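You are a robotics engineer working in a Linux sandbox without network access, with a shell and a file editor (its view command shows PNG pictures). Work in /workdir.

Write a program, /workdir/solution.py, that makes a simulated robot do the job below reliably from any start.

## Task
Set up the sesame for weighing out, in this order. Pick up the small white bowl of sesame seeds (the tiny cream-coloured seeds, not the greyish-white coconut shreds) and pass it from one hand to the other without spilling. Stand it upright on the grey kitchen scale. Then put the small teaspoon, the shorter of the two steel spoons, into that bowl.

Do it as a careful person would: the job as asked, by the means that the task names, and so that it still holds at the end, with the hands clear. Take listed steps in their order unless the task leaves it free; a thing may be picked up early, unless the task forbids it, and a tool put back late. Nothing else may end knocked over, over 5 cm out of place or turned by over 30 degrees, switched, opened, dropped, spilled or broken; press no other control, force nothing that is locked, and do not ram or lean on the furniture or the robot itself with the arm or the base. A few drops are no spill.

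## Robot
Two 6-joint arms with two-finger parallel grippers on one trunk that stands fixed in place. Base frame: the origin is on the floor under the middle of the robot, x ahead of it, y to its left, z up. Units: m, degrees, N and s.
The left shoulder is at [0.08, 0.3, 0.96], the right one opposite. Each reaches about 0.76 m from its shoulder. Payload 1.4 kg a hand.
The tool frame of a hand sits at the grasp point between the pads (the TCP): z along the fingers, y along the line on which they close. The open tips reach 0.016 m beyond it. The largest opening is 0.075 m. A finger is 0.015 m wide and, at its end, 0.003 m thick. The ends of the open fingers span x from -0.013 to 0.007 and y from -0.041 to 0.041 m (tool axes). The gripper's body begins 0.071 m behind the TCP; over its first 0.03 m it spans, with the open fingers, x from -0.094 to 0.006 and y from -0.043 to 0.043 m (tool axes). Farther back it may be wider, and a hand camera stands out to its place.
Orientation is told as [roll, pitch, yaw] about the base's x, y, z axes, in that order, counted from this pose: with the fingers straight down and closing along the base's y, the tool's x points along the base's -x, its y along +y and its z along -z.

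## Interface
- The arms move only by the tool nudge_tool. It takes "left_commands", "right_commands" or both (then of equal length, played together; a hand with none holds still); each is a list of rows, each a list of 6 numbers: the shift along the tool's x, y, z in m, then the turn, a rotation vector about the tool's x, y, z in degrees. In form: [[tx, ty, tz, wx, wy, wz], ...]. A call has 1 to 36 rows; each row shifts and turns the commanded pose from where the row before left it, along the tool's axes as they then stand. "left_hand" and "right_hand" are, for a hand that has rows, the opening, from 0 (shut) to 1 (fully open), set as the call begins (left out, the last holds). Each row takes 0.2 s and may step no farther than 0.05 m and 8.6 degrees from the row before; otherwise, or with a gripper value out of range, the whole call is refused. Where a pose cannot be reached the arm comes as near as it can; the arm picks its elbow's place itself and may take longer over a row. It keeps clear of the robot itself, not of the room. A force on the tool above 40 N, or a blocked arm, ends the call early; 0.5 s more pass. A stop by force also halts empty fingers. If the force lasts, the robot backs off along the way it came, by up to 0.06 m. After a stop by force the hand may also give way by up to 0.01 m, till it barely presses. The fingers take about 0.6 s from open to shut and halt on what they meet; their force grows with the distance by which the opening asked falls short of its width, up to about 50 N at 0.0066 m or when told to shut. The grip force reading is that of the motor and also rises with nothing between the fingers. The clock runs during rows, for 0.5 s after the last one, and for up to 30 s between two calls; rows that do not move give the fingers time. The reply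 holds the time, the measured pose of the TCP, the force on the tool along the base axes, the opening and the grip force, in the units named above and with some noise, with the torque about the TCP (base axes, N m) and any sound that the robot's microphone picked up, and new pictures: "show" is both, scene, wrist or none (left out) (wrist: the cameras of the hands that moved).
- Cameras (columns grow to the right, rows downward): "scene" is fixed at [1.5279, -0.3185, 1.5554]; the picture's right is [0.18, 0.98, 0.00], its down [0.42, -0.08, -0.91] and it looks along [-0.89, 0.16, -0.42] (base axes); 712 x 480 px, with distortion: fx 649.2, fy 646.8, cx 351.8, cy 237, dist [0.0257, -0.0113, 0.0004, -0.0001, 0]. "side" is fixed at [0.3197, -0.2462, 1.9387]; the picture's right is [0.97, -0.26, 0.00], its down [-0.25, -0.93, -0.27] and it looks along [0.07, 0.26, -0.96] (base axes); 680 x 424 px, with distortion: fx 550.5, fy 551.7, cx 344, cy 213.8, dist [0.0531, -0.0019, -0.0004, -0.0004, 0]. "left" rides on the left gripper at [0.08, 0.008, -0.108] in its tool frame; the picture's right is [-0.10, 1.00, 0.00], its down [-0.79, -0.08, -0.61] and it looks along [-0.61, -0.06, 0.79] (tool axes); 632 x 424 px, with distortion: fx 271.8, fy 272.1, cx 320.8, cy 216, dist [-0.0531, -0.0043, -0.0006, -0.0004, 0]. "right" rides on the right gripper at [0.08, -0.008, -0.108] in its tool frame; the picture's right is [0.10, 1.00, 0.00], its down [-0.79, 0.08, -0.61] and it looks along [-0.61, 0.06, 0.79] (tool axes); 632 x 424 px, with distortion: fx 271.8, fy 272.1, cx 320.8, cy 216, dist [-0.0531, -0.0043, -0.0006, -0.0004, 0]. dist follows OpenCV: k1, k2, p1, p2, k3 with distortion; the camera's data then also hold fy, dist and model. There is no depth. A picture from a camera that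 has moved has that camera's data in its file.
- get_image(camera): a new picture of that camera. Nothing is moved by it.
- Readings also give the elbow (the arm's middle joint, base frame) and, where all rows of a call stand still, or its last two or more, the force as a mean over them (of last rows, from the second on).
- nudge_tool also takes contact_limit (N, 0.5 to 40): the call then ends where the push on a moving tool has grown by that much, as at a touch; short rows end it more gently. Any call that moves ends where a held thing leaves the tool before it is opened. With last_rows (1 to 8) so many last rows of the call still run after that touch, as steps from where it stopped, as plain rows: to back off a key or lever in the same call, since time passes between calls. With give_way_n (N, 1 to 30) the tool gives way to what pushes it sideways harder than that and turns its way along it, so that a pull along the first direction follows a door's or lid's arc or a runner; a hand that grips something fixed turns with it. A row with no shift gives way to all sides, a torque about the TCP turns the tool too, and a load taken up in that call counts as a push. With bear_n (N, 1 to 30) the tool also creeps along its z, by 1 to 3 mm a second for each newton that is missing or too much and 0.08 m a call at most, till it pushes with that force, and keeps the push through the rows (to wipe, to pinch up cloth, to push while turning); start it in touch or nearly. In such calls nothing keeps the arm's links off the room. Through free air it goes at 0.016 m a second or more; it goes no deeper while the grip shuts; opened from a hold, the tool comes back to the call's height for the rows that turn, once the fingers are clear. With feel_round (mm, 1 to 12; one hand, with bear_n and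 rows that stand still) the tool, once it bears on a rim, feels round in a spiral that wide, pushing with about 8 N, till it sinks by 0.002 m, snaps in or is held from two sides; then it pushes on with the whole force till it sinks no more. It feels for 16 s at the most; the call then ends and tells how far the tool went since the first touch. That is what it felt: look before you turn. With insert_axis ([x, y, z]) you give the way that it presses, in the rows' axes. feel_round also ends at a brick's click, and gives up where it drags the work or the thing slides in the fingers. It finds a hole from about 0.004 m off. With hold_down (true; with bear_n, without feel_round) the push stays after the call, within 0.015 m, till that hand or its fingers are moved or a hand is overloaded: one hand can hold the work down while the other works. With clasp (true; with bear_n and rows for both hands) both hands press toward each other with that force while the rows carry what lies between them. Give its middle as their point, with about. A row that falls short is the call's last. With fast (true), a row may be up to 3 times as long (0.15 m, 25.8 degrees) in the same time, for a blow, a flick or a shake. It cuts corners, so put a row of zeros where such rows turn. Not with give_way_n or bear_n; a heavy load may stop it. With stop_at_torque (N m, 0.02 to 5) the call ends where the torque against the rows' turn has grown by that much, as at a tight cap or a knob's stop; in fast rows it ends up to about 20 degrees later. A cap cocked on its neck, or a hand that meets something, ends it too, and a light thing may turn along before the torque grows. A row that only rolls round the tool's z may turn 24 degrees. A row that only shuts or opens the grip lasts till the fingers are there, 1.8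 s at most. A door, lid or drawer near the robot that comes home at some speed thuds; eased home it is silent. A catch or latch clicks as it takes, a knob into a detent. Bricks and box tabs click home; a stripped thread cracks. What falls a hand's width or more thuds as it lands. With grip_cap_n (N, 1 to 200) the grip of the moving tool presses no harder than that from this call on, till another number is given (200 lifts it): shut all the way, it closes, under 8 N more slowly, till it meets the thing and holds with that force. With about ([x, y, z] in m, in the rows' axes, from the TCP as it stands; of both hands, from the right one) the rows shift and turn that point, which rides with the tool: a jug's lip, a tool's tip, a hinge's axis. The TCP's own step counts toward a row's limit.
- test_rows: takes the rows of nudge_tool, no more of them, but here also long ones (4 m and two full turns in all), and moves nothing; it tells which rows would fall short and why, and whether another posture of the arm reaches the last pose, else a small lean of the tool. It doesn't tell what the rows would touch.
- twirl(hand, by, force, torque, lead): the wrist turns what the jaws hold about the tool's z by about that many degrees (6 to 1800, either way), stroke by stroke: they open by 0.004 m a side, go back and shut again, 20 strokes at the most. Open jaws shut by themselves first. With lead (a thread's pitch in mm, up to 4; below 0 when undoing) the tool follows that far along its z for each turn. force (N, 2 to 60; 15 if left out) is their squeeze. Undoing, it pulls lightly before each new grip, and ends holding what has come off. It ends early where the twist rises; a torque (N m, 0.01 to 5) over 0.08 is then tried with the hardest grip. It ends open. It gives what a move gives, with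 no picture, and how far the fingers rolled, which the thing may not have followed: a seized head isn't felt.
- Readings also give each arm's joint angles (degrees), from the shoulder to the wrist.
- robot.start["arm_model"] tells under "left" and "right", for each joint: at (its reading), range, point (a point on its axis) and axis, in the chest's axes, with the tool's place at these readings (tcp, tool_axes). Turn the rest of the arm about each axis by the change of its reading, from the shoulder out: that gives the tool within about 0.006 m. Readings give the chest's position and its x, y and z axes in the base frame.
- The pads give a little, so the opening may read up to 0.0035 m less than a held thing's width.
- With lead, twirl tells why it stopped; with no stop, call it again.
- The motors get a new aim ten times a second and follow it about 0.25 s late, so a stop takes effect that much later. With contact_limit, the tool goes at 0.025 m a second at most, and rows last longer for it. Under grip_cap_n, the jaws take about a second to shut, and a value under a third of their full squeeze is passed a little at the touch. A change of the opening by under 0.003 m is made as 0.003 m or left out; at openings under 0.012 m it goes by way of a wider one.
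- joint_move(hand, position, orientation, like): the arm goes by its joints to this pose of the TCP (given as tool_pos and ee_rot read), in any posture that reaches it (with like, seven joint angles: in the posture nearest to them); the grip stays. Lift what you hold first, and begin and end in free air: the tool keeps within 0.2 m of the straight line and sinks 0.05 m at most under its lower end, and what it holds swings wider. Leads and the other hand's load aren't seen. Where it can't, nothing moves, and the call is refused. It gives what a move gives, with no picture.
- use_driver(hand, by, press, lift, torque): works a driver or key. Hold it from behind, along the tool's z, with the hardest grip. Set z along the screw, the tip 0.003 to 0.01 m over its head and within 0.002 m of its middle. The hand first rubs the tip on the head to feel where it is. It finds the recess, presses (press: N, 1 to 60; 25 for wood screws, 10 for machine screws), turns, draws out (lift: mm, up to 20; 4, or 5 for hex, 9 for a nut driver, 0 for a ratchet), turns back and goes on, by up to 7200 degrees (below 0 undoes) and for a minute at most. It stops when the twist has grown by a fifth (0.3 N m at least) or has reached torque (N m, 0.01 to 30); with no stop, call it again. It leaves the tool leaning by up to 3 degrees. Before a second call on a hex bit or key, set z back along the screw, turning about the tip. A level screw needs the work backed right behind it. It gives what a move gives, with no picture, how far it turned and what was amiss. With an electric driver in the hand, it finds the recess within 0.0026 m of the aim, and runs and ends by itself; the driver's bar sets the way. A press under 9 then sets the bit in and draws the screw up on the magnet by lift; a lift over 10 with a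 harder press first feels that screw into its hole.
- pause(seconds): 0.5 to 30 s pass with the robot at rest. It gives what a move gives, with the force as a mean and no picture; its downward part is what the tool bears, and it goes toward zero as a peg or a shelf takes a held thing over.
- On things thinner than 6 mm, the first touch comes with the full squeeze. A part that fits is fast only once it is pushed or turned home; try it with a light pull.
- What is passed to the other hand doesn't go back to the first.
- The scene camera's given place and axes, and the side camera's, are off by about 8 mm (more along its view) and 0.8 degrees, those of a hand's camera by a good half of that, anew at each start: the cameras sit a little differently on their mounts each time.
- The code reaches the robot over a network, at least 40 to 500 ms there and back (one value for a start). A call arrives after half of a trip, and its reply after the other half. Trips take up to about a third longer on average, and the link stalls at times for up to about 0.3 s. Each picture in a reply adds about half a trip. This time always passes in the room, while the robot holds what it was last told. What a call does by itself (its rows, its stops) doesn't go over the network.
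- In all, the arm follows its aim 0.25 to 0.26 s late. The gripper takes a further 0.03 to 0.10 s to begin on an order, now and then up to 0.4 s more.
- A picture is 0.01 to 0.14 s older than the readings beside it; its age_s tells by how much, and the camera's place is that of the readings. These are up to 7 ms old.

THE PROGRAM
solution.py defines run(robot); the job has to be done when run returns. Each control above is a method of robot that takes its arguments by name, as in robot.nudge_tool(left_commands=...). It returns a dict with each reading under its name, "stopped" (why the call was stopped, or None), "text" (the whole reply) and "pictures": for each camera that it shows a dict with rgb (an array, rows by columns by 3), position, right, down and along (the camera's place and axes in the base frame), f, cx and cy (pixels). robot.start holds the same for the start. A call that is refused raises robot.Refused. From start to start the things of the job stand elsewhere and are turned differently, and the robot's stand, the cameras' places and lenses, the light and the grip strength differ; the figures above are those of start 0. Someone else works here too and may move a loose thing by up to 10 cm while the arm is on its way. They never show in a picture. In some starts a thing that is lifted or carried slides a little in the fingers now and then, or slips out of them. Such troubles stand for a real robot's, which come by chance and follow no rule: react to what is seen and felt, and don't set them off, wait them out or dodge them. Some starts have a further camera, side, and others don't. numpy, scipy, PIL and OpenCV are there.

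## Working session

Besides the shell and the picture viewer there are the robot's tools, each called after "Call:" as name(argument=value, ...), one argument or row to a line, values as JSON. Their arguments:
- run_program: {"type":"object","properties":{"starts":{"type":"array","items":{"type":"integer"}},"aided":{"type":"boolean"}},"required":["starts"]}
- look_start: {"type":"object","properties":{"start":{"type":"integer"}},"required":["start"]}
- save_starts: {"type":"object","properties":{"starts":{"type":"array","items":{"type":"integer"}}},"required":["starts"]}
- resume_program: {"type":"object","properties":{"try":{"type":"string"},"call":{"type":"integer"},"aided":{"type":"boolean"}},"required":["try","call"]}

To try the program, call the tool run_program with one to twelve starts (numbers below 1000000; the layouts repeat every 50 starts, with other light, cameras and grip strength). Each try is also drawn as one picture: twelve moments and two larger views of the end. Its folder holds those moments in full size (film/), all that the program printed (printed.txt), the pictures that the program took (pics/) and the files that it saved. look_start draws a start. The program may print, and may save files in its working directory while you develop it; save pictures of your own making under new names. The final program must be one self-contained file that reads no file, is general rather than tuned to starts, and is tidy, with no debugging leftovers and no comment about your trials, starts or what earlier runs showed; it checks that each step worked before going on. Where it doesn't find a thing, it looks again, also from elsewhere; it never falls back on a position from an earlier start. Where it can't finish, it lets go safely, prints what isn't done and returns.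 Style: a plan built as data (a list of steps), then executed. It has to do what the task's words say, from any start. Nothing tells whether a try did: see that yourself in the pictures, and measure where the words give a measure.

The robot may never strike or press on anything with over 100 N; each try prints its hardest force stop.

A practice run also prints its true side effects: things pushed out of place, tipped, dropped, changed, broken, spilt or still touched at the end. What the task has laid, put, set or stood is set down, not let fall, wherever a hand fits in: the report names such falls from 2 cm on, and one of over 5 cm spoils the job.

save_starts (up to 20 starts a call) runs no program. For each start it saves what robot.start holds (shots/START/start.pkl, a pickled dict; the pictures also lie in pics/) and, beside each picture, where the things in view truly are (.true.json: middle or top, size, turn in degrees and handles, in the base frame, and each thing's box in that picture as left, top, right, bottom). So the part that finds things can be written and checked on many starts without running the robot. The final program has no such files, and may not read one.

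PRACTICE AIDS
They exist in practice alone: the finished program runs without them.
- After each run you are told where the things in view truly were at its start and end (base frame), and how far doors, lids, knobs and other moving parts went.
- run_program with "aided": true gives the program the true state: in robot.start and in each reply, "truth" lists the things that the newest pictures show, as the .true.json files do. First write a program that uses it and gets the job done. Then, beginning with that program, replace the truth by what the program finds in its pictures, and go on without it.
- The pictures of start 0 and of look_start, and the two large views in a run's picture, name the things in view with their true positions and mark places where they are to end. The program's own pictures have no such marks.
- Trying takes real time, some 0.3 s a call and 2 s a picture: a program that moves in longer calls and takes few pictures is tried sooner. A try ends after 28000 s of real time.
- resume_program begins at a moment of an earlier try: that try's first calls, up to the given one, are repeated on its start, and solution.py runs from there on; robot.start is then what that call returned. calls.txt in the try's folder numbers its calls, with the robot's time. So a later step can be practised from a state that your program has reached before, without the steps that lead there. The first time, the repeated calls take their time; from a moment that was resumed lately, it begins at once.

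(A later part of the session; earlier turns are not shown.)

```bash
cd /workdir && sed -n 1,420p dev/src/60_job.py
```

```text
# ---------------------------------------------------------------- the job

STANDING = (0.01, 0.01, 0, 0, 0)          # how far a standing bowl may be from where it was seen
IN_HAND = (0.008, 0.008, 0.006, 0.08, 0.08)
AZIMUTHS, LEANS = np.arange(0, 360, 15), np.arange(0, 46, 15)             # rim grasps to plan with
FINE_AZIMUTHS, FINE_LEANS = np.arange(0, 360, 5), np.arange(0, 61, 5)


class Job:
    """What is known of the scene, and the steps of the job."""

    def __init__(self, robot):
        self.arms = [Arm(robot, name) for name in HANDS]
        self.map = CounterMap()
        self.lenses = {}
        self.other_bowls = []
        self.places = {"bowl": None, "scale": None, "spoon": None}   # where each was last seen
        self.known = set()                                          # those that are believed to be there
        self.bowl_hand = self.spoon_hand = None                     # the arms that hold them
        self.receiver = None                                        # the arm that the bowl was passed to
        self.mapped = self.spoon_in = self.checked = False

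    @property
    def standing(self):
        """Whether the bowl, after its passing, stands on the scale."""
        if self.receiver is None or self.bowl_hand is not None or not {"bowl", "scale"} <= self.known:
            return False
        return scale_block(self.places["scale"]).outside(self.places["bowl"][:3, 3]) < -0.045

    def other(self, arm):
        return self.arms[arm is self.arms[0]]

    def note(self, thing, frame):
        if frame is not None:
            self.places[thing] = frame
            self.known.add(thing)

    def miss(self, *things):
        self.known.difference_update(things)
        raise Trouble(f"the {things[0]} is not where it was")

    # ------------------------------------------------------------ keeping clear

    def blocks(self, ignore):
        shapes = {"bowl": bowl_block, "scale": scale_block, "spoon": spoon_block}
        ignore = {ignore, self.bowl_hand and "bowl", self.spoon_hand and "spoon"}
        blocks = [shapes[name](frame) for name, frame in self.places.items() if frame is not None and name not in ignore]
        return blocks + [bowl_block(rim) for rim in self.other_bowls] + [BACK_OF_COUNTER]

    def gap(self, arm, joints, opening, ignore=None, other=True):
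        """The least gap between the arm and anything else. The fingers may touch the thing to ignore."""
        middles, radii = arm_balls(arm, joints, opening)
        gaps = np.min([block.distance(middles) for block in self.blocks(ignore)], axis=0) - radii
        aloft = slice(4, len(radii) - len(arm.cargo)) if ignore == "spoon" else slice(None)
        gaps[..., aloft] = np.minimum(gaps, middles[..., 2] - COUNTER - radii)[..., aloft]
        if other:
            mate = self.other(arm)
            gaps = np.minimum(gaps, ball_gaps(middles, radii, *arm_balls(mate, mate.joints, mate.opening, ignore != "bowl")))
        return gaps.min(axis=-1)

    def way(self, arm, joints, width):
        """A path to a posture that keeps clear of everything; None if there is none."""
        ends = np.array([arm.joints, joints])
        lifts = [arm.raised(ends, 0.04), arm.raised(ends, 0.09)]
        vias = POSTURES[np.argsort(length(POSTURES[:, None] - ends).sum(axis=1))[:3000:10]]
        vias = vias[self.gap(arm, vias, width) > 0.06][:30]
        ways = [[]] + [way for start, end in lifts for way in ([start], [end], [start, end])]
        ways += [[lifts[0][0], via, lifts[0][1]] for via in [*vias, PARK]]
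        paths = [np.vstack([np.linspace(a, b, 20) for a, b in zip([ends[0], *way], [*way, joints])]) for way in ways]
        gaps = np.array([self.gap(arm, path, width).min() for path in paths])
        wanted = min(0.025, self.gap(arm, ends, width).min() - 0.003)
        return paths[np.argmax(gaps >= min(wanted, gaps.max()))] if gaps.max() >= min(wanted, 0.01) else None

    def travel(self, arm, joints, opening=None):
        path = self.way(arm, joints, max(arm.opening, opening or 0))
        if path is None:
            raise Trouble(f"the {arm.name} arm finds no free way")
        if np.abs(joints - arm.joints).max() > 0.3:
            arm.drift = np.zeros(6)
        arm.play(path, 0.2 if arm.held is None else 0.12, opening)

    def park(self, *arms):
        """Take these arms back to their sides, first the one that is less hemmed in."""
        arms = [arm for arm in arms if np.abs(arm.joints - PARK).max() > 0.1]
        for arm in sorted(arms, key=lambda arm: self.way(arm, PARK, arm.opening) is None):
            self.travel(arm, PARK)

    # ------------------------------------------------------------ looking

    def look(self, arm):
        """A picture located on the map; it also tells where the hand really is."""
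        view, mate = arm.snap(), self.other(arm)
        view.hide(*arm_balls(mate, mate.joints, mate.opening, cargo=False))
        if self.map.locate(view):
            arm.drift = difference(view.pose @ inverse(arm.eye), arm.chain.forward(arm.joints))
        return view

    def watch(self, arms, middle, radius, used=()):
        """Take a free hand to a good view of a disc, away from the views used before, and look."""
        x, y = combos(*[np.linspace(-radius, radius, 7)] * 2)
        points = middle + np.column_stack([x, y, 0 * x])[np.hypot(x, y) < 1.1 * radius]
        options = []
        for arm in arms:
            lens, mate = self.lenses[arm], self.other(arm)
            cameras = arm.chain.forward(POSTURES) @ arm.eye
            seen = lens.shows(lens.project(points, cameras))
            scores = seen.mean(axis=1) - 150 * lens.detail(points, cameras).mean(axis=1)
            scores -= 0.03 * np.abs(POSTURES - arm.joints).max(axis=1) + (cameras[:, 2, 3] < COUNTER + 0.2)
            for view in used:
                scores -= 0.5 * (length(cameras[:, :3, 3] - view.pose[:3, 3]) < 0.1)
            top = best_of(scores, 1500)
            gaps = self.gap(arm, POSTURES[top], MAX_OPENING)
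            scores[top] += 2 * np.minimum(gaps, 0.08)
            top = top[gaps > 0.035][:300]
            sights = points[:, None] + (cameras[top, None, None, :3, 3] - points[:, None]) * np.linspace(0, 1, 8)[:, None]
            hidden = (ball_gaps(sights, 0, *arm_balls(mate, mate.joints, mate.opening, cargo=False)) < 0).any(axis=-1)
            options += [(score, arm, POSTURES[index])
                        for index, score in zip(top, scores[top] - (hidden & seen[top]).mean(axis=1))]
        for _, arm, joints in sorted(options, key=lambda option: -option[0])[:150:6]:
            if self.way(arm, joints, MAX_OPENING) is not None:
                self.travel(arm, joints, MAX_OPENING)
                return self.look(arm)
        raise Trouble("there is no free place to look from")

    def search(self, thing, finder):
        """Look for a thing from more and more places, first round where it was last seen."""
        free = [arm for arm in self.arms if arm.held is None]
        middles = [np.array([0.52, y, COUNTER]) for y in (0.0, 0.25, -0.25)]
        if self.places[thing] is not None:
            middles = [self.places[thing][:3, 3]] * 3 + middles
        views = []
        for middle in middles:
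            self.park(*free)
            views.append(self.watch(free, middle, 0.16, views))
            self.note(thing, finder(views))
            if thing in self.known:
                return
        raise Trouble(f"the {thing} is not to be seen")

    def sesame_in(self, views):
        """The rim of the sesame bowl, on the counter or on the scale; None if it isn't seen."""
        middles = find_bowls(views, RIM_ON_COUNTER)
        if self.places["scale"] is not None:
            top = scale_block(self.places["scale"])
            middles = [middle for middle in middles if top.outside(middle) > 0]
            middles += [middle for middle in find_bowls(views, RIM_ON_SCALE) if top.outside(middle) < 0]
        shares = [creaminess(views, middle) for middle in middles]
        if max(shares, default=0) < 0.55:
            return None
        sesame = middles.pop(int(np.argmax(shares)))
        if not self.mapped:
            self.other_bowls = [level(middle, 0.0) for middle in middles]
        return level(sesame, 0.0)

    def see_bowl(self, view):
        """Refine the bowl's pose, standing or held, from a view."""
        holder = self.bowl_hand
        if holder is None:
            rim, share = fit_rim(view, self.places["bowl"], STANDING, 0.008)
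        else:
            self.check_hold(holder)
            rim, share = fit_rim(view, holder.pose @ holder.held, IN_HAND, 0.012)
        self.last_share = share
        if share < 0.6:
            return False
        self.places["bowl"] = rim
        if holder is not None:
            holder.held = inverse(holder.pose) @ rim
        return True

    def see_scale(self, view):
        scale = find_scale([view])
        if scale is None:
            self.miss("scale")
        self.note("scale", scale)

    def check_hold(self, arm):
        if not arm.still_gripping():
            raise Trouble(f"the {arm.name} hand holds nothing")

    # ------------------------------------------------------------ steps: the scene

    def survey(self):
        views = []
        for arm in self.arms:
            arm.rise(max(0.0, COUNTER + 0.115 - arm.pose[2, 3]), MAX_OPENING)
            arm.play(PARK)
        for arm in self.arms:
            own = []
            for joints in SURVEY:
                arm.play(joints)
                own.append(arm.snap())
            arm.play(PARK)
            find_fingers(arm, own)
            self.lenses[arm] = own[0]
            views += own
        views = self.map.build(views)
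        self.note("scale", find_scale(views))
        self.note("bowl", self.sesame_in(views))
        self.note("spoon", find_spoon(views))
        self.mapped = True

    def seek_bowl(self):
        self.search("bowl", self.sesame_in)

    def seek_scale(self):
        self.search("scale", find_scale)

    def seek_spoon(self):
        self.search("spoon", find_spoon)

    # ------------------------------------------------------------ steps: the bowl

    def rate_pinches(self, arm, rim, azimuths, leans):
        """Rim grasps, how good each is, and the joints at them and above them."""
        azimuth, lean, flip = combos(np.radians(azimuths), np.radians(leans), [-1, 1])
        grasps = rim_grasps(azimuth, lean, flip)
        joints, room = arm.reach(rim @ grasps)
        above, room_above = arm.solve(rim @ off_rim(grasps), joints)
        scores = comfort(np.minimum(room, room_above), self.gap(arm, joints, PINCH_OPENING, "bowl", other=False))
        return grasps, scores - 0.2 * np.abs(lean - 0.2), joints, above

    def pinch_bowl(self, arm, grasp):
        """From above the grasp, go down astride the wall and shut the fingers."""
        rim = self.places["bowl"]
        arm.glide(rim @ off_rim(grasp, 0.03), rim @ grasp, speed=0.05)
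        arm.settle(rim @ grasp, 0.002)
        arm.grip(0.0)
        arm.held, arm.cargo = inverse(grasp), BOWL_BALLS
        if not arm.gripping:
            self.leave_bowl(arm)
            return False
        arm.load = placed(arm.held, -0.025 * UP[None])[0]
        return True

    def leave_bowl(self, arm):
        grasp = inverse(arm.held)
        arm.forget_thing()
        arm.play(arm.joints, opening=0.022)
        arm.grip(0.022)
        arm.glide(arm.pose @ inverse(grasp) @ off_rim(grasp), speed=0.06)

    def over_scale(self):
        return level(self.places["scale"][:3, 3] + BOWL_HEIGHT * UP, 0.0)

    def pick_bowl(self):
        """Lift the bowl with the hand that suits; if the other could not place it, first bring it nearer."""
        self.set_spoon_aside()
        options = []
        for arm in self.arms if self.receiver is None else [self.receiver]:
            grasps, scores, _, above = self.rate_pinches(arm, self.places["bowl"], FINE_AZIMUTHS, FINE_LEANS)
            placer = self.receiver or self.other(arm)
            placing = max(-1, self.rate_pinches(placer, self.over_scale(), AZIMUTHS, LEANS)[1].max())
            options += [(scores[i] + placing, placing > 0.1, arm, grasps[i], above[i]) for i in best_of(scores, 1)]
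        if not options:
            self.receiver = None
            raise Trouble("the bowl is out of reach")
        _, suits, arm, grasp, above = max(options, key=lambda option: option[0])
        self.park(self.other(arm))
        self.travel(arm, above, PINCH_OPENING)
        for _ in range(2):
            if not self.see_bowl(self.look(arm)):
                self.miss("bowl")
            hover = self.places["bowl"] @ off_rim(grasp)
            if length(hover[:3, 3] - arm.pose[:3, 3]) < 0.008:
                break
            arm.glide(hover)
        if not self.pinch_bowl(arm, grasp):
            self.miss("bowl")
        self.bowl_hand = arm
        rim = self.places["bowl"]
        lift = (RIM_CARRIED - rim[2, 3]) / np.cos(np.radians(WALL_LEAN))
        self.carry(arm, (rim @ off_rim(grasp, lift) @ arm.held)[:2, 3], yaw_of(rim), speed=0.05)
        self.check_hold(arm)
        if not suits and self.receiver is None:
            self.set_bowl_aside()

    def carry(self, arm, spot, yaw, speed=0.08, height=RIM_CARRIED):
        goal = level([*spot, height], yaw) @ inverse(arm.held)
        arm.glide(goal, speed=speed)
        arm.settle(goal, 0.003)

    def rate_carries(self, arm, spot):
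        """Turns of the held bowl over a spot, how good each is, and the joints."""
        now = yaw_of(arm.pose @ arm.held)
        turns = np.radians(np.arange(-150, 151, 10))
        joints, room = arm.reach(level([*spot, RIM_CARRIED], now + turns) @ inverse(arm.held))
        scores = comfort(room - 0.04, self.gap(arm, joints, 0.004, other=False))
        return now + turns, scores - 0.03 * np.abs(turns), joints

    def can_carry(self, arm, spot, yaw):
        path = arm.line(level([*spot, RIM_CARRIED], yaw) @ inverse(arm.held))
        if path is None:
            return False
        gaps = self.gap(arm, path, 0.004)
        return gaps.min() > min(0.005, gaps[0] - 0.004)

    def plan_passing(self):
        """A spot and turn for the bowl, and the taker's grasp in its frame, with the hands well apart."""
        giver, taker = self.bowl_hand, self.other(self.bowl_hand)
        placing = self.rate_pinches(taker, self.over_scale(), AZIMUTHS, LEANS)[1].reshape(len(AZIMUTHS), -1).max(axis=0)
        options = []
        for spot in np.column_stack(combos([0.48, 0.53], [-0.12, -0.06, 0.0, 0.06, 0.12])):
            rim = level([*spot, RIM_CARRIED], 0.0)
            yaws, give_scores, give_joints = self.rate_carries(giver, spot)
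            grasps, take_scores, take_joints, above = self.rate_pinches(taker, rim, AZIMUTHS, LEANS)
            take_scores += 0.5 * np.tile(placing, len(AZIMUTHS))
            gives, takes = best_of(give_scores, 16), best_of(take_scores, 60)
            middles, radii = arm_balls(giver, give_joints[gives, None], PINCH_OPENING, cargo=False)
            apart = np.minimum(*(ball_gaps(middles, radii, *arm_balls(taker, joints[takes], PINCH_OPENING)).min(axis=-1)
                                 for joints in (take_joints, above)))
            flat = min(abs(block.outside(rim[:3, 3])) for block in self.blocks("bowl"))
            scores = give_scores[gives, None] + take_scores[takes] + 2 * min(flat, 0.05)
            scores += np.where(apart > 0.012, 8 * np.minimum(apart, 0.05), -np.inf)
            for index in best_of(scores.ravel(), 4):
                give, take = gives[index // len(takes)], takes[index % len(takes)]
                grasp = level(np.zeros(3), -yaws[give]) @ grasps[take]
                options.append((scores.flat[index], spot, yaws[give], grasp, above[take]))
        for _, spot, yaw, grasp, above in sorted(options, key=lambda option: -option[0]):
            if self.can_carry(giver, spot, yaw):
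                return spot, yaw, grasp, above
        raise Trouble("there is no place to pass the bowl")

    def pass_bowl(self):
        giver, taker = self.bowl_hand, self.other(self.bowl_hand)
        self.park(taker)
        spot, yaw, grasp, above = self.plan_passing()
        self.carry(giver, spot, yaw)
        self.travel(taker, above, PINCH_OPENING)
        for _ in range(4):
            if not self.see_bowl(self.look(taker)):
                self.see_bowl(self.watch([taker], (giver.pose @ giver.held)[:3, 3], 0.07))
                raise Trouble("the held bowl cannot be made out")
            rim = self.places["bowl"]
            if tilt_of(rim) > 4 or abs(rim[2, 3] - RIM_CARRIED) > 0.008:
                self.carry(giver, spot, yaw)
            elif length((rim @ off_rim(grasp))[:3, 3] - taker.pose[:3, 3]) > 0.008:
                taker.glide(rim @ off_rim(grasp))
            else:
                break
        else:
            raise Trouble("the bowl does not keep still")
        if not self.pinch_bowl(taker, grasp):
            raise Trouble("the second hand missed the bowl")
        taker.play(taker.joints)
        self.bowl_hand = self.receiver = taker
        self.leave_bowl(giver)
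        if not taker.still_gripping():
            self.receiver = None
            raise Trouble("the bowl slipped as it was passed")

    def stand_bowl(self):
        watcher = self.other(self.bowl_hand)
        for _ in range(4):
            self.park(watcher)
            middle = self.places["scale"][:3, 3]
            place = self.carry_to_best([middle, *(middle + 0.025 * heading(np.arange(8) * np.pi / 4))])
            if place is None:
                self.receiver = None
                self.set_bowl_aside()
                raise Trouble("the scale is out of this hand's reach")
            view = self.watch([watcher], middle + 0.02 * UP, 0.13)
            self.see_bowl(view)
            self.see_scale(view)
            if length(self.places["scale"][:3, 3] - middle) < 0.015:
                break
        else:
            raise Trouble("the scale does not stay put")
        self.put_bowl_down(*place, RIM_ON_SCALE)
        if not self.see_bowl(self.look(watcher)) or not self.standing:
            self.miss("bowl", "scale")

    def carry_to_best(self, spots):
        """Carry the bowl, turned as suits the arm, to the first of the spots that it can get to, if any."""
        arm = self.bowl_hand
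        for spot in np.array(spots)[:, :2]:
            yaws, scores, _ = self.rate_carries(arm, spot)
            for yaw in yaws[best_of(scores, 12)]:
                if self.can_carry(arm, spot, yaw):
                    self.carry(arm, spot, yaw)
                    return spot, yaw
        return None

    def put_bowl_down(self, spot, yaw, height):
        """Lower the bowl, let what is under it take its weight, and let go."""
        arm = self.bowl_hand
        self.carry(arm, spot, yaw, 0.04, height + 0.008)
        goal = level([*spot, height - 0.001], yaw) @ inverse(arm.held)
        arm.glide(goal, speed=0.03)
        arm.load = None
        arm.glide(goal, speed=0.02)
        self.bowl_hand = None
        self.note("bowl", level([*spot, height], yaw))
        self.leave_bowl(arm)

    def free_spots(self, thing, room):
        """Places on the bare counter, those that both hands reach best first."""
        spots = np.column_stack(combos(np.arange(0.49, 0.62, 0.02), np.arange(-0.3, 0.31, 0.02), [COUNTER]))
        spots = spots[np.min([block.outside(spots) for block in self.blocks(thing)], axis=0) > room]
        return spots[np.argsort(length(spots[:, :2] - [0.4, 0]))]

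    def set_bowl_aside(self):
        if self.bowl_hand is not None:
            self.park(self.other(self.bowl_hand))
            place = self.carry_to_best(self.free_spots("bowl", BOWL_RADIUS + 0.01)[:60:3])
            if place is None:
                raise Trouble("there is no free place for the bowl")
            self.put_bowl_down(*place, RIM_ON_COUNTER)

    # ------------------------------------------------------------ steps: the teaspoon

    def rate_goals(self, arm, goals, ignore, opening=PINCH_OPENING):
        """How good it is to come down to each of these tool poses, and the joints above them."""
        joints, room = arm.reach(goals.reshape(-1, 4, 4))
        above, room_above = arm.solve(shifted(goals.reshape(-1, 4, 4), HOVER * UP), joints)
        scores = comfort(np.minimum(room, room_above), self.gap(arm, joints, opening, ignore, other=False))
        return scores.reshape(goals.shape[:-2]), above.reshape(goals.shape[:-2] + (6,))

    def rate_rests(self, arm, grasps):
        """For each grasp on the spoon and each way to lay it in the bowl: how good, and the joints above."""
```

```bash
cd /workdir && sed -n 420,600p dev/src/60_job.py; cat dev/dbg.py; cat dev/ed.py
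```

```text
        """For each grasp on the spoon and each way to lay it in the bowl: how good, and the joints above."""
        yaw, roll = combos(np.radians(np.arange(0, 360, 20)), np.radians([-45, -30, -15, 0, 15, 30, 45]))
        rests = spoon_rests(yaw, roll)
        scores, above = self.rate_goals(arm, self.places["bowl"] @ rests @ grasps[:, None], "bowl")
        return rests, scores - 0.35 * np.abs(roll), above

    def pick_spoon(self):
        """Take the teaspoon by its handle, if possible with a hand that also reaches the bowl."""
        spoon = self.places["spoon"]
        pitch, roll, flip = combos(np.radians(np.arange(-40, 41, 10)), np.radians([-24, -12, 0, 12, 24]), [-1, 1])
        grasps = spoon_grasps(pitch, roll, flip)
        hovers = shifted(grasps, HOVER * UP + np.outer(flip < 0, [0.04, 0, 0]))
        options = []
        for arm in self.arms:
            joints, room = arm.reach(spoon @ grasps)
            above, room_above = arm.solve(spoon @ hovers, joints)
            scores = comfort(np.minimum(room, room_above), self.gap(arm, joints, PINCH_OPENING, "spoon", other=False))
            scores -= 0.15 * np.abs(pitch - 0.2 * flip) + 0.6 * np.abs(roll)
            good = best_of(scores, 40)
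            if len(good):
                scores[good] += np.maximum(self.rate_rests(arm, grasps[good])[1].max(axis=1), -2)
                options += [(scores[i], arm, grasps[i], above[i]) for i in good[best_of(scores[good], 1)]]
        if not options:
            raise Trouble("the teaspoon is out of reach")
        _, arm, grasp, above = max(options, key=lambda option: option[0])
        self.park(self.other(arm))
        self.travel(arm, above, MAX_OPENING)
        spoon, score = refit_spoon([self.look(arm)], spoon, 0.01)
        self.last_share = score
        if score < SPOON_MATCH:
            self.miss("spoon")
        self.note("spoon", spoon)
        arm.glide(shifted(spoon @ grasp, 0.02 * UP), opening=PINCH_OPENING)
        self.look(arm)
        arm.glide(shifted(spoon @ grasp, 0.012 * UP), spoon @ grasp, speed=0.04)
        arm.settle(spoon @ grasp)
        arm.grip(0.0)
        if not arm.gripping:
            self.miss("spoon")
        arm.held, arm.cargo, self.spoon_hand = inverse(grasp), SPOON_BALLS, arm
        arm.rise(HOVER)
        self.check_hold(arm)

    def lay_spoon(self):
        arm = self.spoon_hand
        watcher, grasp = self.other(arm), inverse(arm.held)
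        self.park(watcher)
        rests, (scores,), (above,) = self.rate_rests(arm, grasp[None])
        choice = best_of(scores - 0.03 * np.abs(above - arm.joints).max(axis=1), 1)
        if not len(choice):
            self.set_spoon_aside()
            raise Trouble("the bowl is out of this hand's reach")
        self.travel(arm, above[choice[0]])
        self.look(arm)
        if not self.see_bowl(self.watch([watcher], self.places["bowl"][:3, 3], 0.08)):
            self.miss("bowl", "scale")
        rest = self.places["bowl"] @ rests[choice[0]]
        self.put_spoon_down(rest)
        self.spoon_in = True
        self.note("spoon", level(placed(rest, np.array([[-0.025, 0, 0.005]]))[0], yaw_of(rest)))

    def put_spoon_down(self, rest):
        arm = self.spoon_hand
        goal = rest @ inverse(arm.held)
        arm.glide(shifted(goal, 0.04 * UP), shifted(goal, 0.008 * UP), speed=0.05)
        arm.settle(shifted(goal, 0.006 * UP), 0.002)
        arm.glide(goal, speed=0.02)
        self.check_hold(arm)
        arm.forget_thing()
        self.spoon_hand = None
        self.note("spoon", rest)
        arm.grip(0.022)
        arm.rise(0.06)

    def set_spoon_aside(self):
        """Lay the held teaspoon on the counter, where both hands reach it."""
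        arm = self.spoon_hand
        if arm is None:
            return
        self.park(self.other(arm))
        spots = self.free_spots("spoon", 0.03)[:120:2]
        index, yaw = combos(np.arange(len(spots)), np.radians(np.arange(0, 360, 30)))
        rests = level(spots[index] + 0.002 * UP, yaw)
        goals = rests @ inverse(arm.held)
        scores, above = self.rate_goals(arm, goals, "spoon")
        scores += np.maximum(self.rate_goals(self.other(arm), goals, "spoon")[0], -1)
        if not np.isfinite(scores).any():
            raise Trouble("there is no free place for the teaspoon")
        self.travel(arm, above[scores.argmax()])
        self.look(arm)
        self.put_spoon_down(rests[scores.argmax()])

    def finish(self):
        """With the hands away, see that the bowl is on the scale and the teaspoon in the bowl."""
        views = []
        for _ in range(2):
            self.park(*self.arms)
            view = self.watch(self.arms, self.places["bowl"][:3, 3], 0.13, views)
            views.append(view)
            self.see_scale(view)
            if not self.see_bowl(view) or not self.standing:
                self.miss("bowl", "scale")
            if spoon_in_bowl(view, self.places["bowl"]) > IN_BOWL_MATCH:
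                self.park(view.arm)
                self.checked = True
                return
        self.spoon_in = False
        self.miss("spoon")

    # ------------------------------------------------------------ when something goes wrong

    def recover(self):
        """Take note of what has slipped away, and bring the empty hands up into free air."""
        for arm in self.arms:
            if not arm.still_gripping() or arm not in (self.bowl_hand, self.spoon_hand):
                self.lose_thing(arm)
        for arm in self.arms:
            if arm.held is None and self.mapped and self.gap(arm, arm.joints, arm.opening) < 0.02:
                arm.grip(max(arm.opening, 0.022))
                arm.rise(HOVER)

    def lose_thing(self, arm):
        if arm is self.bowl_hand:
            last = arm.pose @ arm.held
            self.places["bowl"], self.bowl_hand = level([*last[:2, 3], RIM_ON_COUNTER], 0.0), None
            self.known.discard("bowl")
        if arm is self.spoon_hand:
            last = arm.pose @ arm.held
            self.places["spoon"], self.spoon_hand = level([*last[:2, 3], COUNTER], yaw_of(last)), None
            self.known.discard("spoon")
        arm.forget_thing()

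    def clear_hands(self):
        self.park(*self.arms)


@dataclass
class Step:
    words: str
    act: callable
    done: callable


PLAN = [
    Step("map the counter", Job.survey, lambda job: job.mapped),
    Step("find the scale", Job.seek_scale, lambda job: "scale" in job.known),
    Step("find the sesame bowl", Job.seek_bowl, lambda job: "bowl" in job.known),
    Step("pick up the bowl", Job.pick_bowl, lambda job: job.bowl_hand is not None or job.standing),
    Step("pass the bowl to the other hand", Job.pass_bowl, lambda job: job.receiver is not None),
    Step("stand the bowl on the scale", Job.stand_bowl, lambda job: job.standing),
    Step("find the teaspoon", Job.seek_spoon, lambda job: "spoon" in job.known),
    Step("pick up the teaspoon", Job.pick_spoon, lambda job: job.spoon_hand is not None or job.spoon_in),
    Step("put the teaspoon into the bowl", Job.lay_spoon, lambda job: job.spoon_in),
    Step("check the result and clear the hands", Job.finish, lambda job: job.checked),
]
GIVING_UP = [Job.set_bowl_aside, Job.set_spoon_aside, Job.clear_hands]
MOST_TROUBLES = 10


def run(robot):
    """Always do the first step of the plan that is not done, so that a mishap leads back to the right step."""
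    job, troubles, faults = Job(robot), 0, (Trouble, robot.Refused, ValueError)
    for _ in range(4 * len(PLAN)):
        step = next((step for step in PLAN if not step.done(job)), None)
        if step is None:
            print("Done: the sesame bowl stands on the scale with the teaspoon in it.")
            return
        try:
            step.act(job)
        except faults as trouble:
            print(f"Could not {step.words}: {trouble}.")
            troubles += 1
            with suppress(*faults):
                job.recover()
            if troubles > MOST_TROUBLES:
                break
    for act in GIVING_UP:
        with suppress(*faults):
            act(job)
    print("Not done: " + "; ".join(step.words for step in PLAN if not step.done(job)) + ".")


import traceback,faulthandler,sys,pickle,time
faulthandler.dump_traceback_later(1800,exit=True,file=sys.__stderr__)
np.set_printoptions(precision=4,suppress=True,linewidth=200)
LOG=[]; NOTES=[]; CALLS=[0]
def say(*a): NOTES.append(f'[{CALLS[0]}] '+' '.join(str(x) for x in a))
class Spy:
    def __init__(s,robot): s.robot=robot; s.start=robot.start; s.Refused=robot.Refused; s.truth={}; s.t=0; s.note(s.start,'start',{})
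    def note(s,r,name,a):
        LOG.append(dict(tag=name,r=r,args=a)); CALLS[0]=len(LOG)-1; s.t=r.get('time_s',s.t)
        s.fresh={t['name']:t for t in r.get('truth',[]) or []} if r.get('pictures') else {}
        s.truth.update(s.fresh)
        if r.get('stopped'): print('STOPPED',CALLS[0],r['stopped']); say('STOPPED',r['stopped'])
        if 'sound' in r.get('text','') or 'heard' in r.get('text',''): say('TEXT',[l for l in r['text'].splitlines() if 'sound' in l or 'heard' in l])
        return r
    def nudge_tool(s,**a): return s.note(s.robot.nudge_tool(**a),'nudge',a)
    def get_image(s,**a): return s.note(s.robot.get_image(**a),'image',a)
    def pause(s,**a): return s.note(s.robot.pause(**a),'pause',a)
def state(a): return f'{a.name[0]} p={a.pose[:3,3]} q={np.round(np.degrees(a.joints)).astype(int)} F={a.reply[a.name+"_contact_force"]} o={a.opening}'
def things(spy):
    return ' '.join(f"{k.split()[-1]}={t['centre']},y{t.get('yaw')},t{t.get('tilt')},z{t.get('foot_top_z')}" for k,t in spy.fresh.items() if k in('sesame bowl','teaspoon','kitchen scale'))
def wrap(cls,name,after):
    f=getattr(cls,name)
    def g(s,*a,**k):
        try: r=f(s,*a,**k)
        except Trouble as t: say(name,'TROUBLE',t); raise
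        after(s,r,*a,**k); return r
    setattr(cls,name,g)
def err(a,goal): d=difference(goal,a.pose); return f'err={np.round(d[:3]*1e3,1)} {np.round(np.degrees(d[3:]),1)}'
wrap(Arm,'settle',lambda s,r,goal,*a:say('settle',state(s),err(s,goal)))
wrap(Arm,'glide',lambda s,r,*g,**k:say('glide',state(s),err(s,g[-1])))
wrap(Arm,'grip',lambda s,r,o:say('grip',o,state(s)))
wrap(Job,'travel',lambda s,r,a,*x:say('travel',state(a)))
wrap(Job,'look',lambda s,v,a:say('look',a.name,getattr(v,'matches',0),'drift',np.round(a.drift[:3]*1e3,1),np.round(np.degrees(a.drift[3:]),1),things(a.robot)))
wrap(Job,'see_bowl',lambda s,r,v:say('see_bowl',r,round(s.last_share,2),s.places['bowl'][:3,3],'tilt',np.round(np.degrees(s.places['bowl'][:2,2]),1)))
wrap(Job,'note',lambda s,r,n,f:say('note',n,None if f is None else (f[:3,3],round(np.degrees(yaw_of(f)))),round(float(getattr(find_scale,'best',0) if n=='scale' else getattr(s,'last_share',0)),2)))
wrap(Job,'pick_spoon',lambda s,r:say('spoon grasp z',inverse(s.spoon_hand.held)[:3,2]))
_sib=spoon_in_bowl
def spoon_in_bowl(v,r):
    x=_sib(v,r); say('spoon_in_bowl',round(float(x),2)); return x
def staged(step):
    act=step.act
    def g(job):
        JOB[:]=[job]; say('=====',step.words,'t',job.arms[0].robot.t); t=time.time()
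        try: act(job)
        except Exception as e: say('RAISED',repr(e),traceback.format_exc().splitlines()[-6:-1] if not isinstance(e,Trouble) else ''); raise
        say('      took',round(time.time()-t,1))
    step.act=g
JOB=[]
for step in PLAN: staged(step)
plain_run=run
def run(robot):
    try: plain_run(Spy(robot))
    finally:
        open('notes.txt','w').write('\n'.join(NOTES)+'\n'); pickle.dump(LOG,open('log.pkl','wb'))
        if JOB: pickle.dump({a.name:(a.offsets,a.eye) for a in JOB[0].arms}|{'map':(JOB[0].map.pattern,JOB[0].map.known)},open('cal.pkl','wb'))
def sub(f,a,b):
    p='/workdir/dev/src/'+f; s=open(p).read(); assert s.count(a)==1,(f,a,s.count(a)); open(p,'w').write(s.replace(a,b))
def between(f,a,b,new):
    p='/workdir/dev/src/'+f; s=open(p).read(); i=s.index(a); j=s.index(b,i) if b else len(s); open(p,'w').write(s[:i]+new+s[j:])
J='60_job.py'
```

```bash
cd /workdir && cat dev/src/20_view.py dev/src/30_map.py
```

```text
# ---------------------------------------------------------------- pictures

# A finger's outline: its outer edge as (z, thickness), its inner face's far edge as (z, x).
FINGER_FRONT = 0.008
FINGER_OUTER = np.array([[11, 2.2], [5, 3.3], [-1, 4.3], [-9, 5.7], [-17, 8.0], [-25, 11.3], [-33, 14.6],
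                         [-41, 18.2], [-47, 20.7]]) / 1000
FINGER_INNER = np.array([[11, -8.6], [7, -12.0], [3, -15.4], [-1, -18.3], [-6, -21.0], [-11, -26.0],
                         [-17, -30.0], [-23, -33.1]]) / 1000


def finger_edges(opening):
    """Polylines in the tool's frame along the edges of both fingers."""
    edges = []
    for sign in (-1, 1):
        face = sign * opening / 2
        edges.append(np.array([[FINGER_FRONT, face + sign * thick, z] for z, thick in FINGER_OUTER]))
        edges.append(np.array([[x, face, z] for z, x in FINGER_INNER]))
        edges.append(np.array([[0.006, face + sign * y, 0.0157] for y in (0.0008, 0.0012)]))
    return edges


class View:
    """A picture from a hand's camera, with the camera's pose."""

    def __init__(self, picture, arm):
        self.rgb, self.arm = np.asarray(picture["rgb"]), arm
        self.read_joints, self.opening = arm.read_joints, arm.opening
        self.focal = np.array([picture["f"], picture.get("fy", picture["f"])])
        self.centre = np.array([picture["cx"], picture["cy"]])
        self.distortion = np.array(picture.get("dist", np.zeros(5)), float)
        self.size = np.array(self.rgb.shape[1::-1])
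        if arm.eye is None:
            stated = from_axes([picture["right"], picture["down"], picture["along"]], picture["position"])
            arm.eye = inverse(arm.reading) @ stated
        self.pose = arm.pose @ arm.eye
        self.free = self.free_of_hand()
        self.shine = np.log(blur(self.rgb[..., 2], 0.8) + 15)  # steel is brighter and bluer than the stone

    def project(self, points, camera=None):
        """Pixels of these points; points out of the camera's field land far outside the picture."""
        local = placed(inverse(self.pose if camera is None else camera), points)
        x, y = np.moveaxis(local[..., :2] / np.maximum(local[..., 2:], 1e-4), -1, 0)
        k1, k2, p1, p2, k3 = self.distortion
        r2 = np.minimum(x * x + y * y, 3.0)
        radial = 1 + r2 * (k1 + r2 * (k2 + r2 * k3))
        u = x * radial + 2 * p1 * np.clip(x * y, -2, 2) + p2 * (r2 + 2 * np.minimum(x * x, 3))
        v = y * radial + 2 * p2 * np.clip(x * y, -2, 2) + p1 * (r2 + 2 * np.minimum(y * y, 3))
        return np.clip(np.stack([u, v], axis=-1) * self.focal + self.centre, -3000, 3000)

    def free_of_hand(self):
        """Mask of the pixels that the hand itself does not cover."""
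        covered = np.zeros(self.rgb.shape[:2], np.uint8)
        edges, half = finger_edges(self.opening), self.opening / 2
        parts = [np.column_stack(combos([0.008, -0.09], [-0.062, 0.062], [-0.062, -0.11]))]
        for sign, finger in ((-1, edges[:3]), (1, edges[3:])):
            root = combos([0.008, -0.07], [sign * half, sign * (half + 0.023)], [-0.05, -0.07])
            parts.append(np.vstack(finger + [np.column_stack(root)]))
        for part in parts:
            outline = cv2.convexHull(self.project(part, self.arm.eye).astype(np.int32))
            cv2.fillConvexPoly(covered, outline, 1)
        covered[[0, -1], :] = covered[:, [0, -1]] = 0
        free = cv2.dilate(covered, np.ones((9, 9), np.uint8)) == 0
        free[[0, -1], :] = free[:, [0, -1]] = False
        return free

    def hide(self, middles, radii):
        """Leave out the pixels that these balls cover."""
        free = self.free.astype(np.uint8)
        depths = placed(inverse(self.pose), middles)[:, 2]
        for pixel, radius, depth in zip(self.project(middles).astype(int).tolist(), radii, depths):
            if depth > radius:
                cv2.circle(free, pixel, int(self.focal[0] * radius / depth), 0, -1)
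        self.free = free > 0

    def shows(self, pixels):
        column, row = np.moveaxis(np.clip(np.rint(pixels), 0, self.size - 1).astype(int), -1, 0)
        return self.free[row, column]

    def detail(self, points, camera=None):
        """The length on a level surface that one pixel covers at these points, at its worst."""
        local = placed(inverse(self.pose if camera is None else camera), points)
        drop = (self.pose if camera is None else camera)[..., None, 2, 3] - points[..., 2]
        return length(local) * np.abs(local[..., 2]) / np.maximum(drop, 1e-3) / self.focal[0]

    def flatten(self, points):
        """The picture's colours at a grid of points, and where these are in view."""
        pixels = self.project(points).astype(np.float32)
        colours = cv2.remap(blur(self.rgb, 0.5), pixels[..., 0], pixels[..., 1], cv2.INTER_LINEAR)
        return colours, self.shows(pixels)


def find_fingers(arm, views):
    """Correct the camera's place on the hand, so that the open fingers' outline fits the pictures."""
    tensor = 0.0
    for view in views:
        shade = blur(np.log(view.rgb + 15.0), 1.0)
        shade = np.dstack([shade.mean(axis=2), 2 * (shade[..., 0] - shade[..., 2])])
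        across, down = cv2.Sobel(shade, -1, 1, 0), cv2.Sobel(shade, -1, 0, 1)
        parts = np.stack([(across * across).sum(2), (across * down).sum(2), (down * down).sum(2)])
        tensor = tensor + parts / (parts[0] + parts[2] + 0.02) ** 0.75
    edges = finger_edges(MAX_OPENING)
    points = np.vstack(edges)
    ahead = points + 0.1 * np.vstack([np.gradient(edge, axis=0) for edge in edges])
    dx, dy = unit(views[0].project(ahead, arm.eye) - views[0].project(points, arm.eye)).T
    best = np.zeros(3)
    for reach, count in ((0.013, 27), (0.0012, 9)):
        shifts = best + np.column_stack(combos(*[np.linspace(-reach, reach, count)] * 3))
        pixels = views[0].project(points + shifts[:, None], arm.eye)
        xx, xy, yy = (sample(part, pixels) for part in tensor)
        best = shifts[(xx * dy * dy - 2 * xy * dx * dy + yy * dx * dx).mean(axis=1).argmax()]
    arm.eye = shifted(arm.eye, -best)
    for view in views:
        view.free = view.free_of_hand()


# ---------------------------------------------------------------- the counter's pattern as a map

class CounterMap:
    """The stone pattern seen from above; it calibrates the arms and locates later pictures."""
    CELL = 0.0015
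    CORNER = np.array([0.25, -0.66])
    SHAPE = (480, 880)

    def __init__(self):
        self.pattern = self.known = None

    @classmethod
    def points(cls, cells, height=COUNTER):
        flat = cls.CORNER + cls.CELL * np.asarray(cells)
        return np.concatenate([flat, np.full(flat.shape[:-1] + (1,), height)], axis=-1)

    @classmethod
    def grid(cls, height=COUNTER):
        return cls.points(np.moveaxis(np.indices(cls.SHAPE), 0, -1), height)

    def pattern_of(self, view):
        """The view's stone pattern at even contrast, and how much each cell of it is worth."""
        grid = self.grid()
        colours, seen = view.flatten(grid)
        detail = view.detail(grid)
        seen &= detail < 0.0045
        if not seen.any():
            return np.zeros(self.SHAPE, np.float32), np.zeros(self.SHAPE)
        grey = colours.mean(axis=2)
        seen &= blur(grey, 1.0) < 2.2 * np.percentile(grey[seen], 25) + 35
        seen = cv2.erode(seen.astype(np.float32), np.ones((5, 5), np.uint8))

        def mean(image, sigma):
            return blur(image * seen, sigma) / (blur(seen, sigma) + 1e-3)

        redness = colours[..., 0] - 0.5 * colours[..., 2]
        pattern = mean(redness, 0.8) - mean(redness, 5.0)
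        return seen * pattern / np.sqrt(mean(pattern ** 2, 10.0) + 1), seen / (detail + 0.001) ** 3

    @staticmethod
    def match(pattern, worth, other, other_worth, search, step):
        """Cells of one pattern, and where the patches round them lie in the other."""
        half = 11
        side = 2 * half + 1
        filled = cv2.blur((worth > 0).astype(np.float32), (side, side)) > 0.8
        filled &= cv2.blur((other_worth > 0).astype(np.float32), (side + search, side + search)) > 0.4
        margin = half + search
        other = np.pad(other, margin)
        pairs = []
        for row, column in step * np.argwhere(filled[::step, ::step]):
            patch = pattern[max(row - half, 0):row + half + 1, max(column - half, 0):column + half + 1]
            if patch.shape != (side, side):
                continue
            window = other[row:row + 2 * margin + 1, column:column + 2 * margin + 1]
            scores = cv2.matchTemplate(window, patch, cv2.TM_CCORR) / (np.linalg.norm(patch) * side + 1e-6)
            _, best, _, (b, a) = cv2.minMaxLoc(scores)
            if best > 0.4 and 0 < a < 2 * search and 0 < b < 2 * search:
                lines = (scores[a - 1:a + 2, b], scores[a, b - 1:b + 2])
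                da, db = ((low - high) / (2 * (low - 2 * top + high) - 1e-9) for low, top, high in lines)
                pairs.append((row, column, row + a + da - search, column + b + db - search))
        pairs = np.array(pairs).reshape(-1, 4)
        if len(pairs) >= 12:
            _, agree = cv2.findHomography(pairs[:, :2], pairs[:, 2:], cv2.RANSAC, 1.5)
            if agree is not None and agree.sum() >= max(12, 0.2 * len(pairs)):
                return pairs[agree.ravel() > 0]
        return pairs[:0]

    def rays(self, view, cells):
        return unit(placed(inverse(view.pose), self.points(cells)))

    def build(self, views):
        """Fit the arms' joint offsets and the views' poses so that the views' patterns agree."""
        arms = list(dict.fromkeys(view.arm for view in views))
        eyes = [arm.eye for arm in arms]
        spread = np.concatenate([np.tile([0.04] * 6 + [0.001] * 3 + [0.008] * 3, len(arms)),
                                 np.tile([0.0008] * 3 + [0.0025] * 3, len(views))])
        split = 12 * len(arms)
        state = np.zeros(len(spread))
        state[:split].reshape(-1, 12)[:, :6] = [arm.offsets / 0.04 for arm in arms]

        def apply(state):
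            values = state * spread
            for arm, eye, own in zip(arms, eyes, values[:split].reshape(-1, 12)):
                arm.offsets, arm.eye = own[:6], pose(turn(own[9:]), own[6:9]) @ eye
            for arm in arms:
                mine = [index for index, view in enumerate(views) if view.arm is arm]
                cameras = arm.chain.forward(np.array([views[i].read_joints for i in mine]) + arm.offsets) @ arm.eye
                for index, camera in zip(mine, cameras):
                    views[index].pose = nudged(camera, values[split + 6 * index:][:6])

        def errors(state, links):
            apply(state)
            out = [0.5 * state[:split], 0.5 * state[split:]]
            for one, rays, other, other_rays in links:
                rays = rays @ one.pose[:3, :3].T
                points = one.pose[:3, 3] + rays * (COUNTER - one.pose[2, 3]) / rays[:, 2:]
                out.append(one.focal[0] * (unit(placed(inverse(other.pose), points)) - other_rays).ravel())
            return np.concatenate(out)

        apply(state)
        for search in (50, 25, 5):
            patterns = {view: self.pattern_of(view) for view in views}
            links = []
            for one, other in combinations(views, 2):
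                pairs = self.match(*patterns[one], *patterns[other], search, 12)
                pairs = pairs[::1 + len(pairs) // 60]
                if len(pairs):
                    links.append((one, self.rays(one, pairs[:, :2]), other, self.rays(other, pairs[:, 2:])))
            if not links:
                raise Trouble("the counter's pattern cannot be made out")
            state = least_squares(errors, state, args=(links,), loss="soft_l1", max_nfev=25).x
            apply(state)
        linked = [view for view in views if any(view is end for link in links for end in link[::2])]
        patterns, worths = np.array([self.pattern_of(view) for view in linked]).swapaxes(0, 1)
        self.known = worths.sum(axis=0)
        self.pattern = ((patterns * worths).sum(axis=0) / (self.known + 1e-9)).astype(np.float32)
        return linked

    def locate(self, view):
        """Refine a view's pose against the map. True if enough of the pattern was found."""
        guess = view.pose
        spread = np.array([0.004] * 3 + [0.015] * 3)
        state = np.zeros(6)

        def errors(state, rays, points):
            seen = unit(placed(inverse(nudged(guess, state * spread)), points))
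            return np.concatenate([state, view.focal[0] * (seen - rays).ravel()])

        for search in (20, 4):
            pairs = self.match(*self.pattern_of(view), self.pattern, self.known, search, 7)
            if len(pairs) < 25:
                view.pose = guess
                return False
            given = (self.rays(view, pairs[:, :2]), self.points(pairs[:, 2:]))
            state = least_squares(errors, state, args=given, loss="soft_l1", max_nfev=25).x
            view.pose = nudged(guess, state * spread)
        view.matches = len(pairs)
        return True
```

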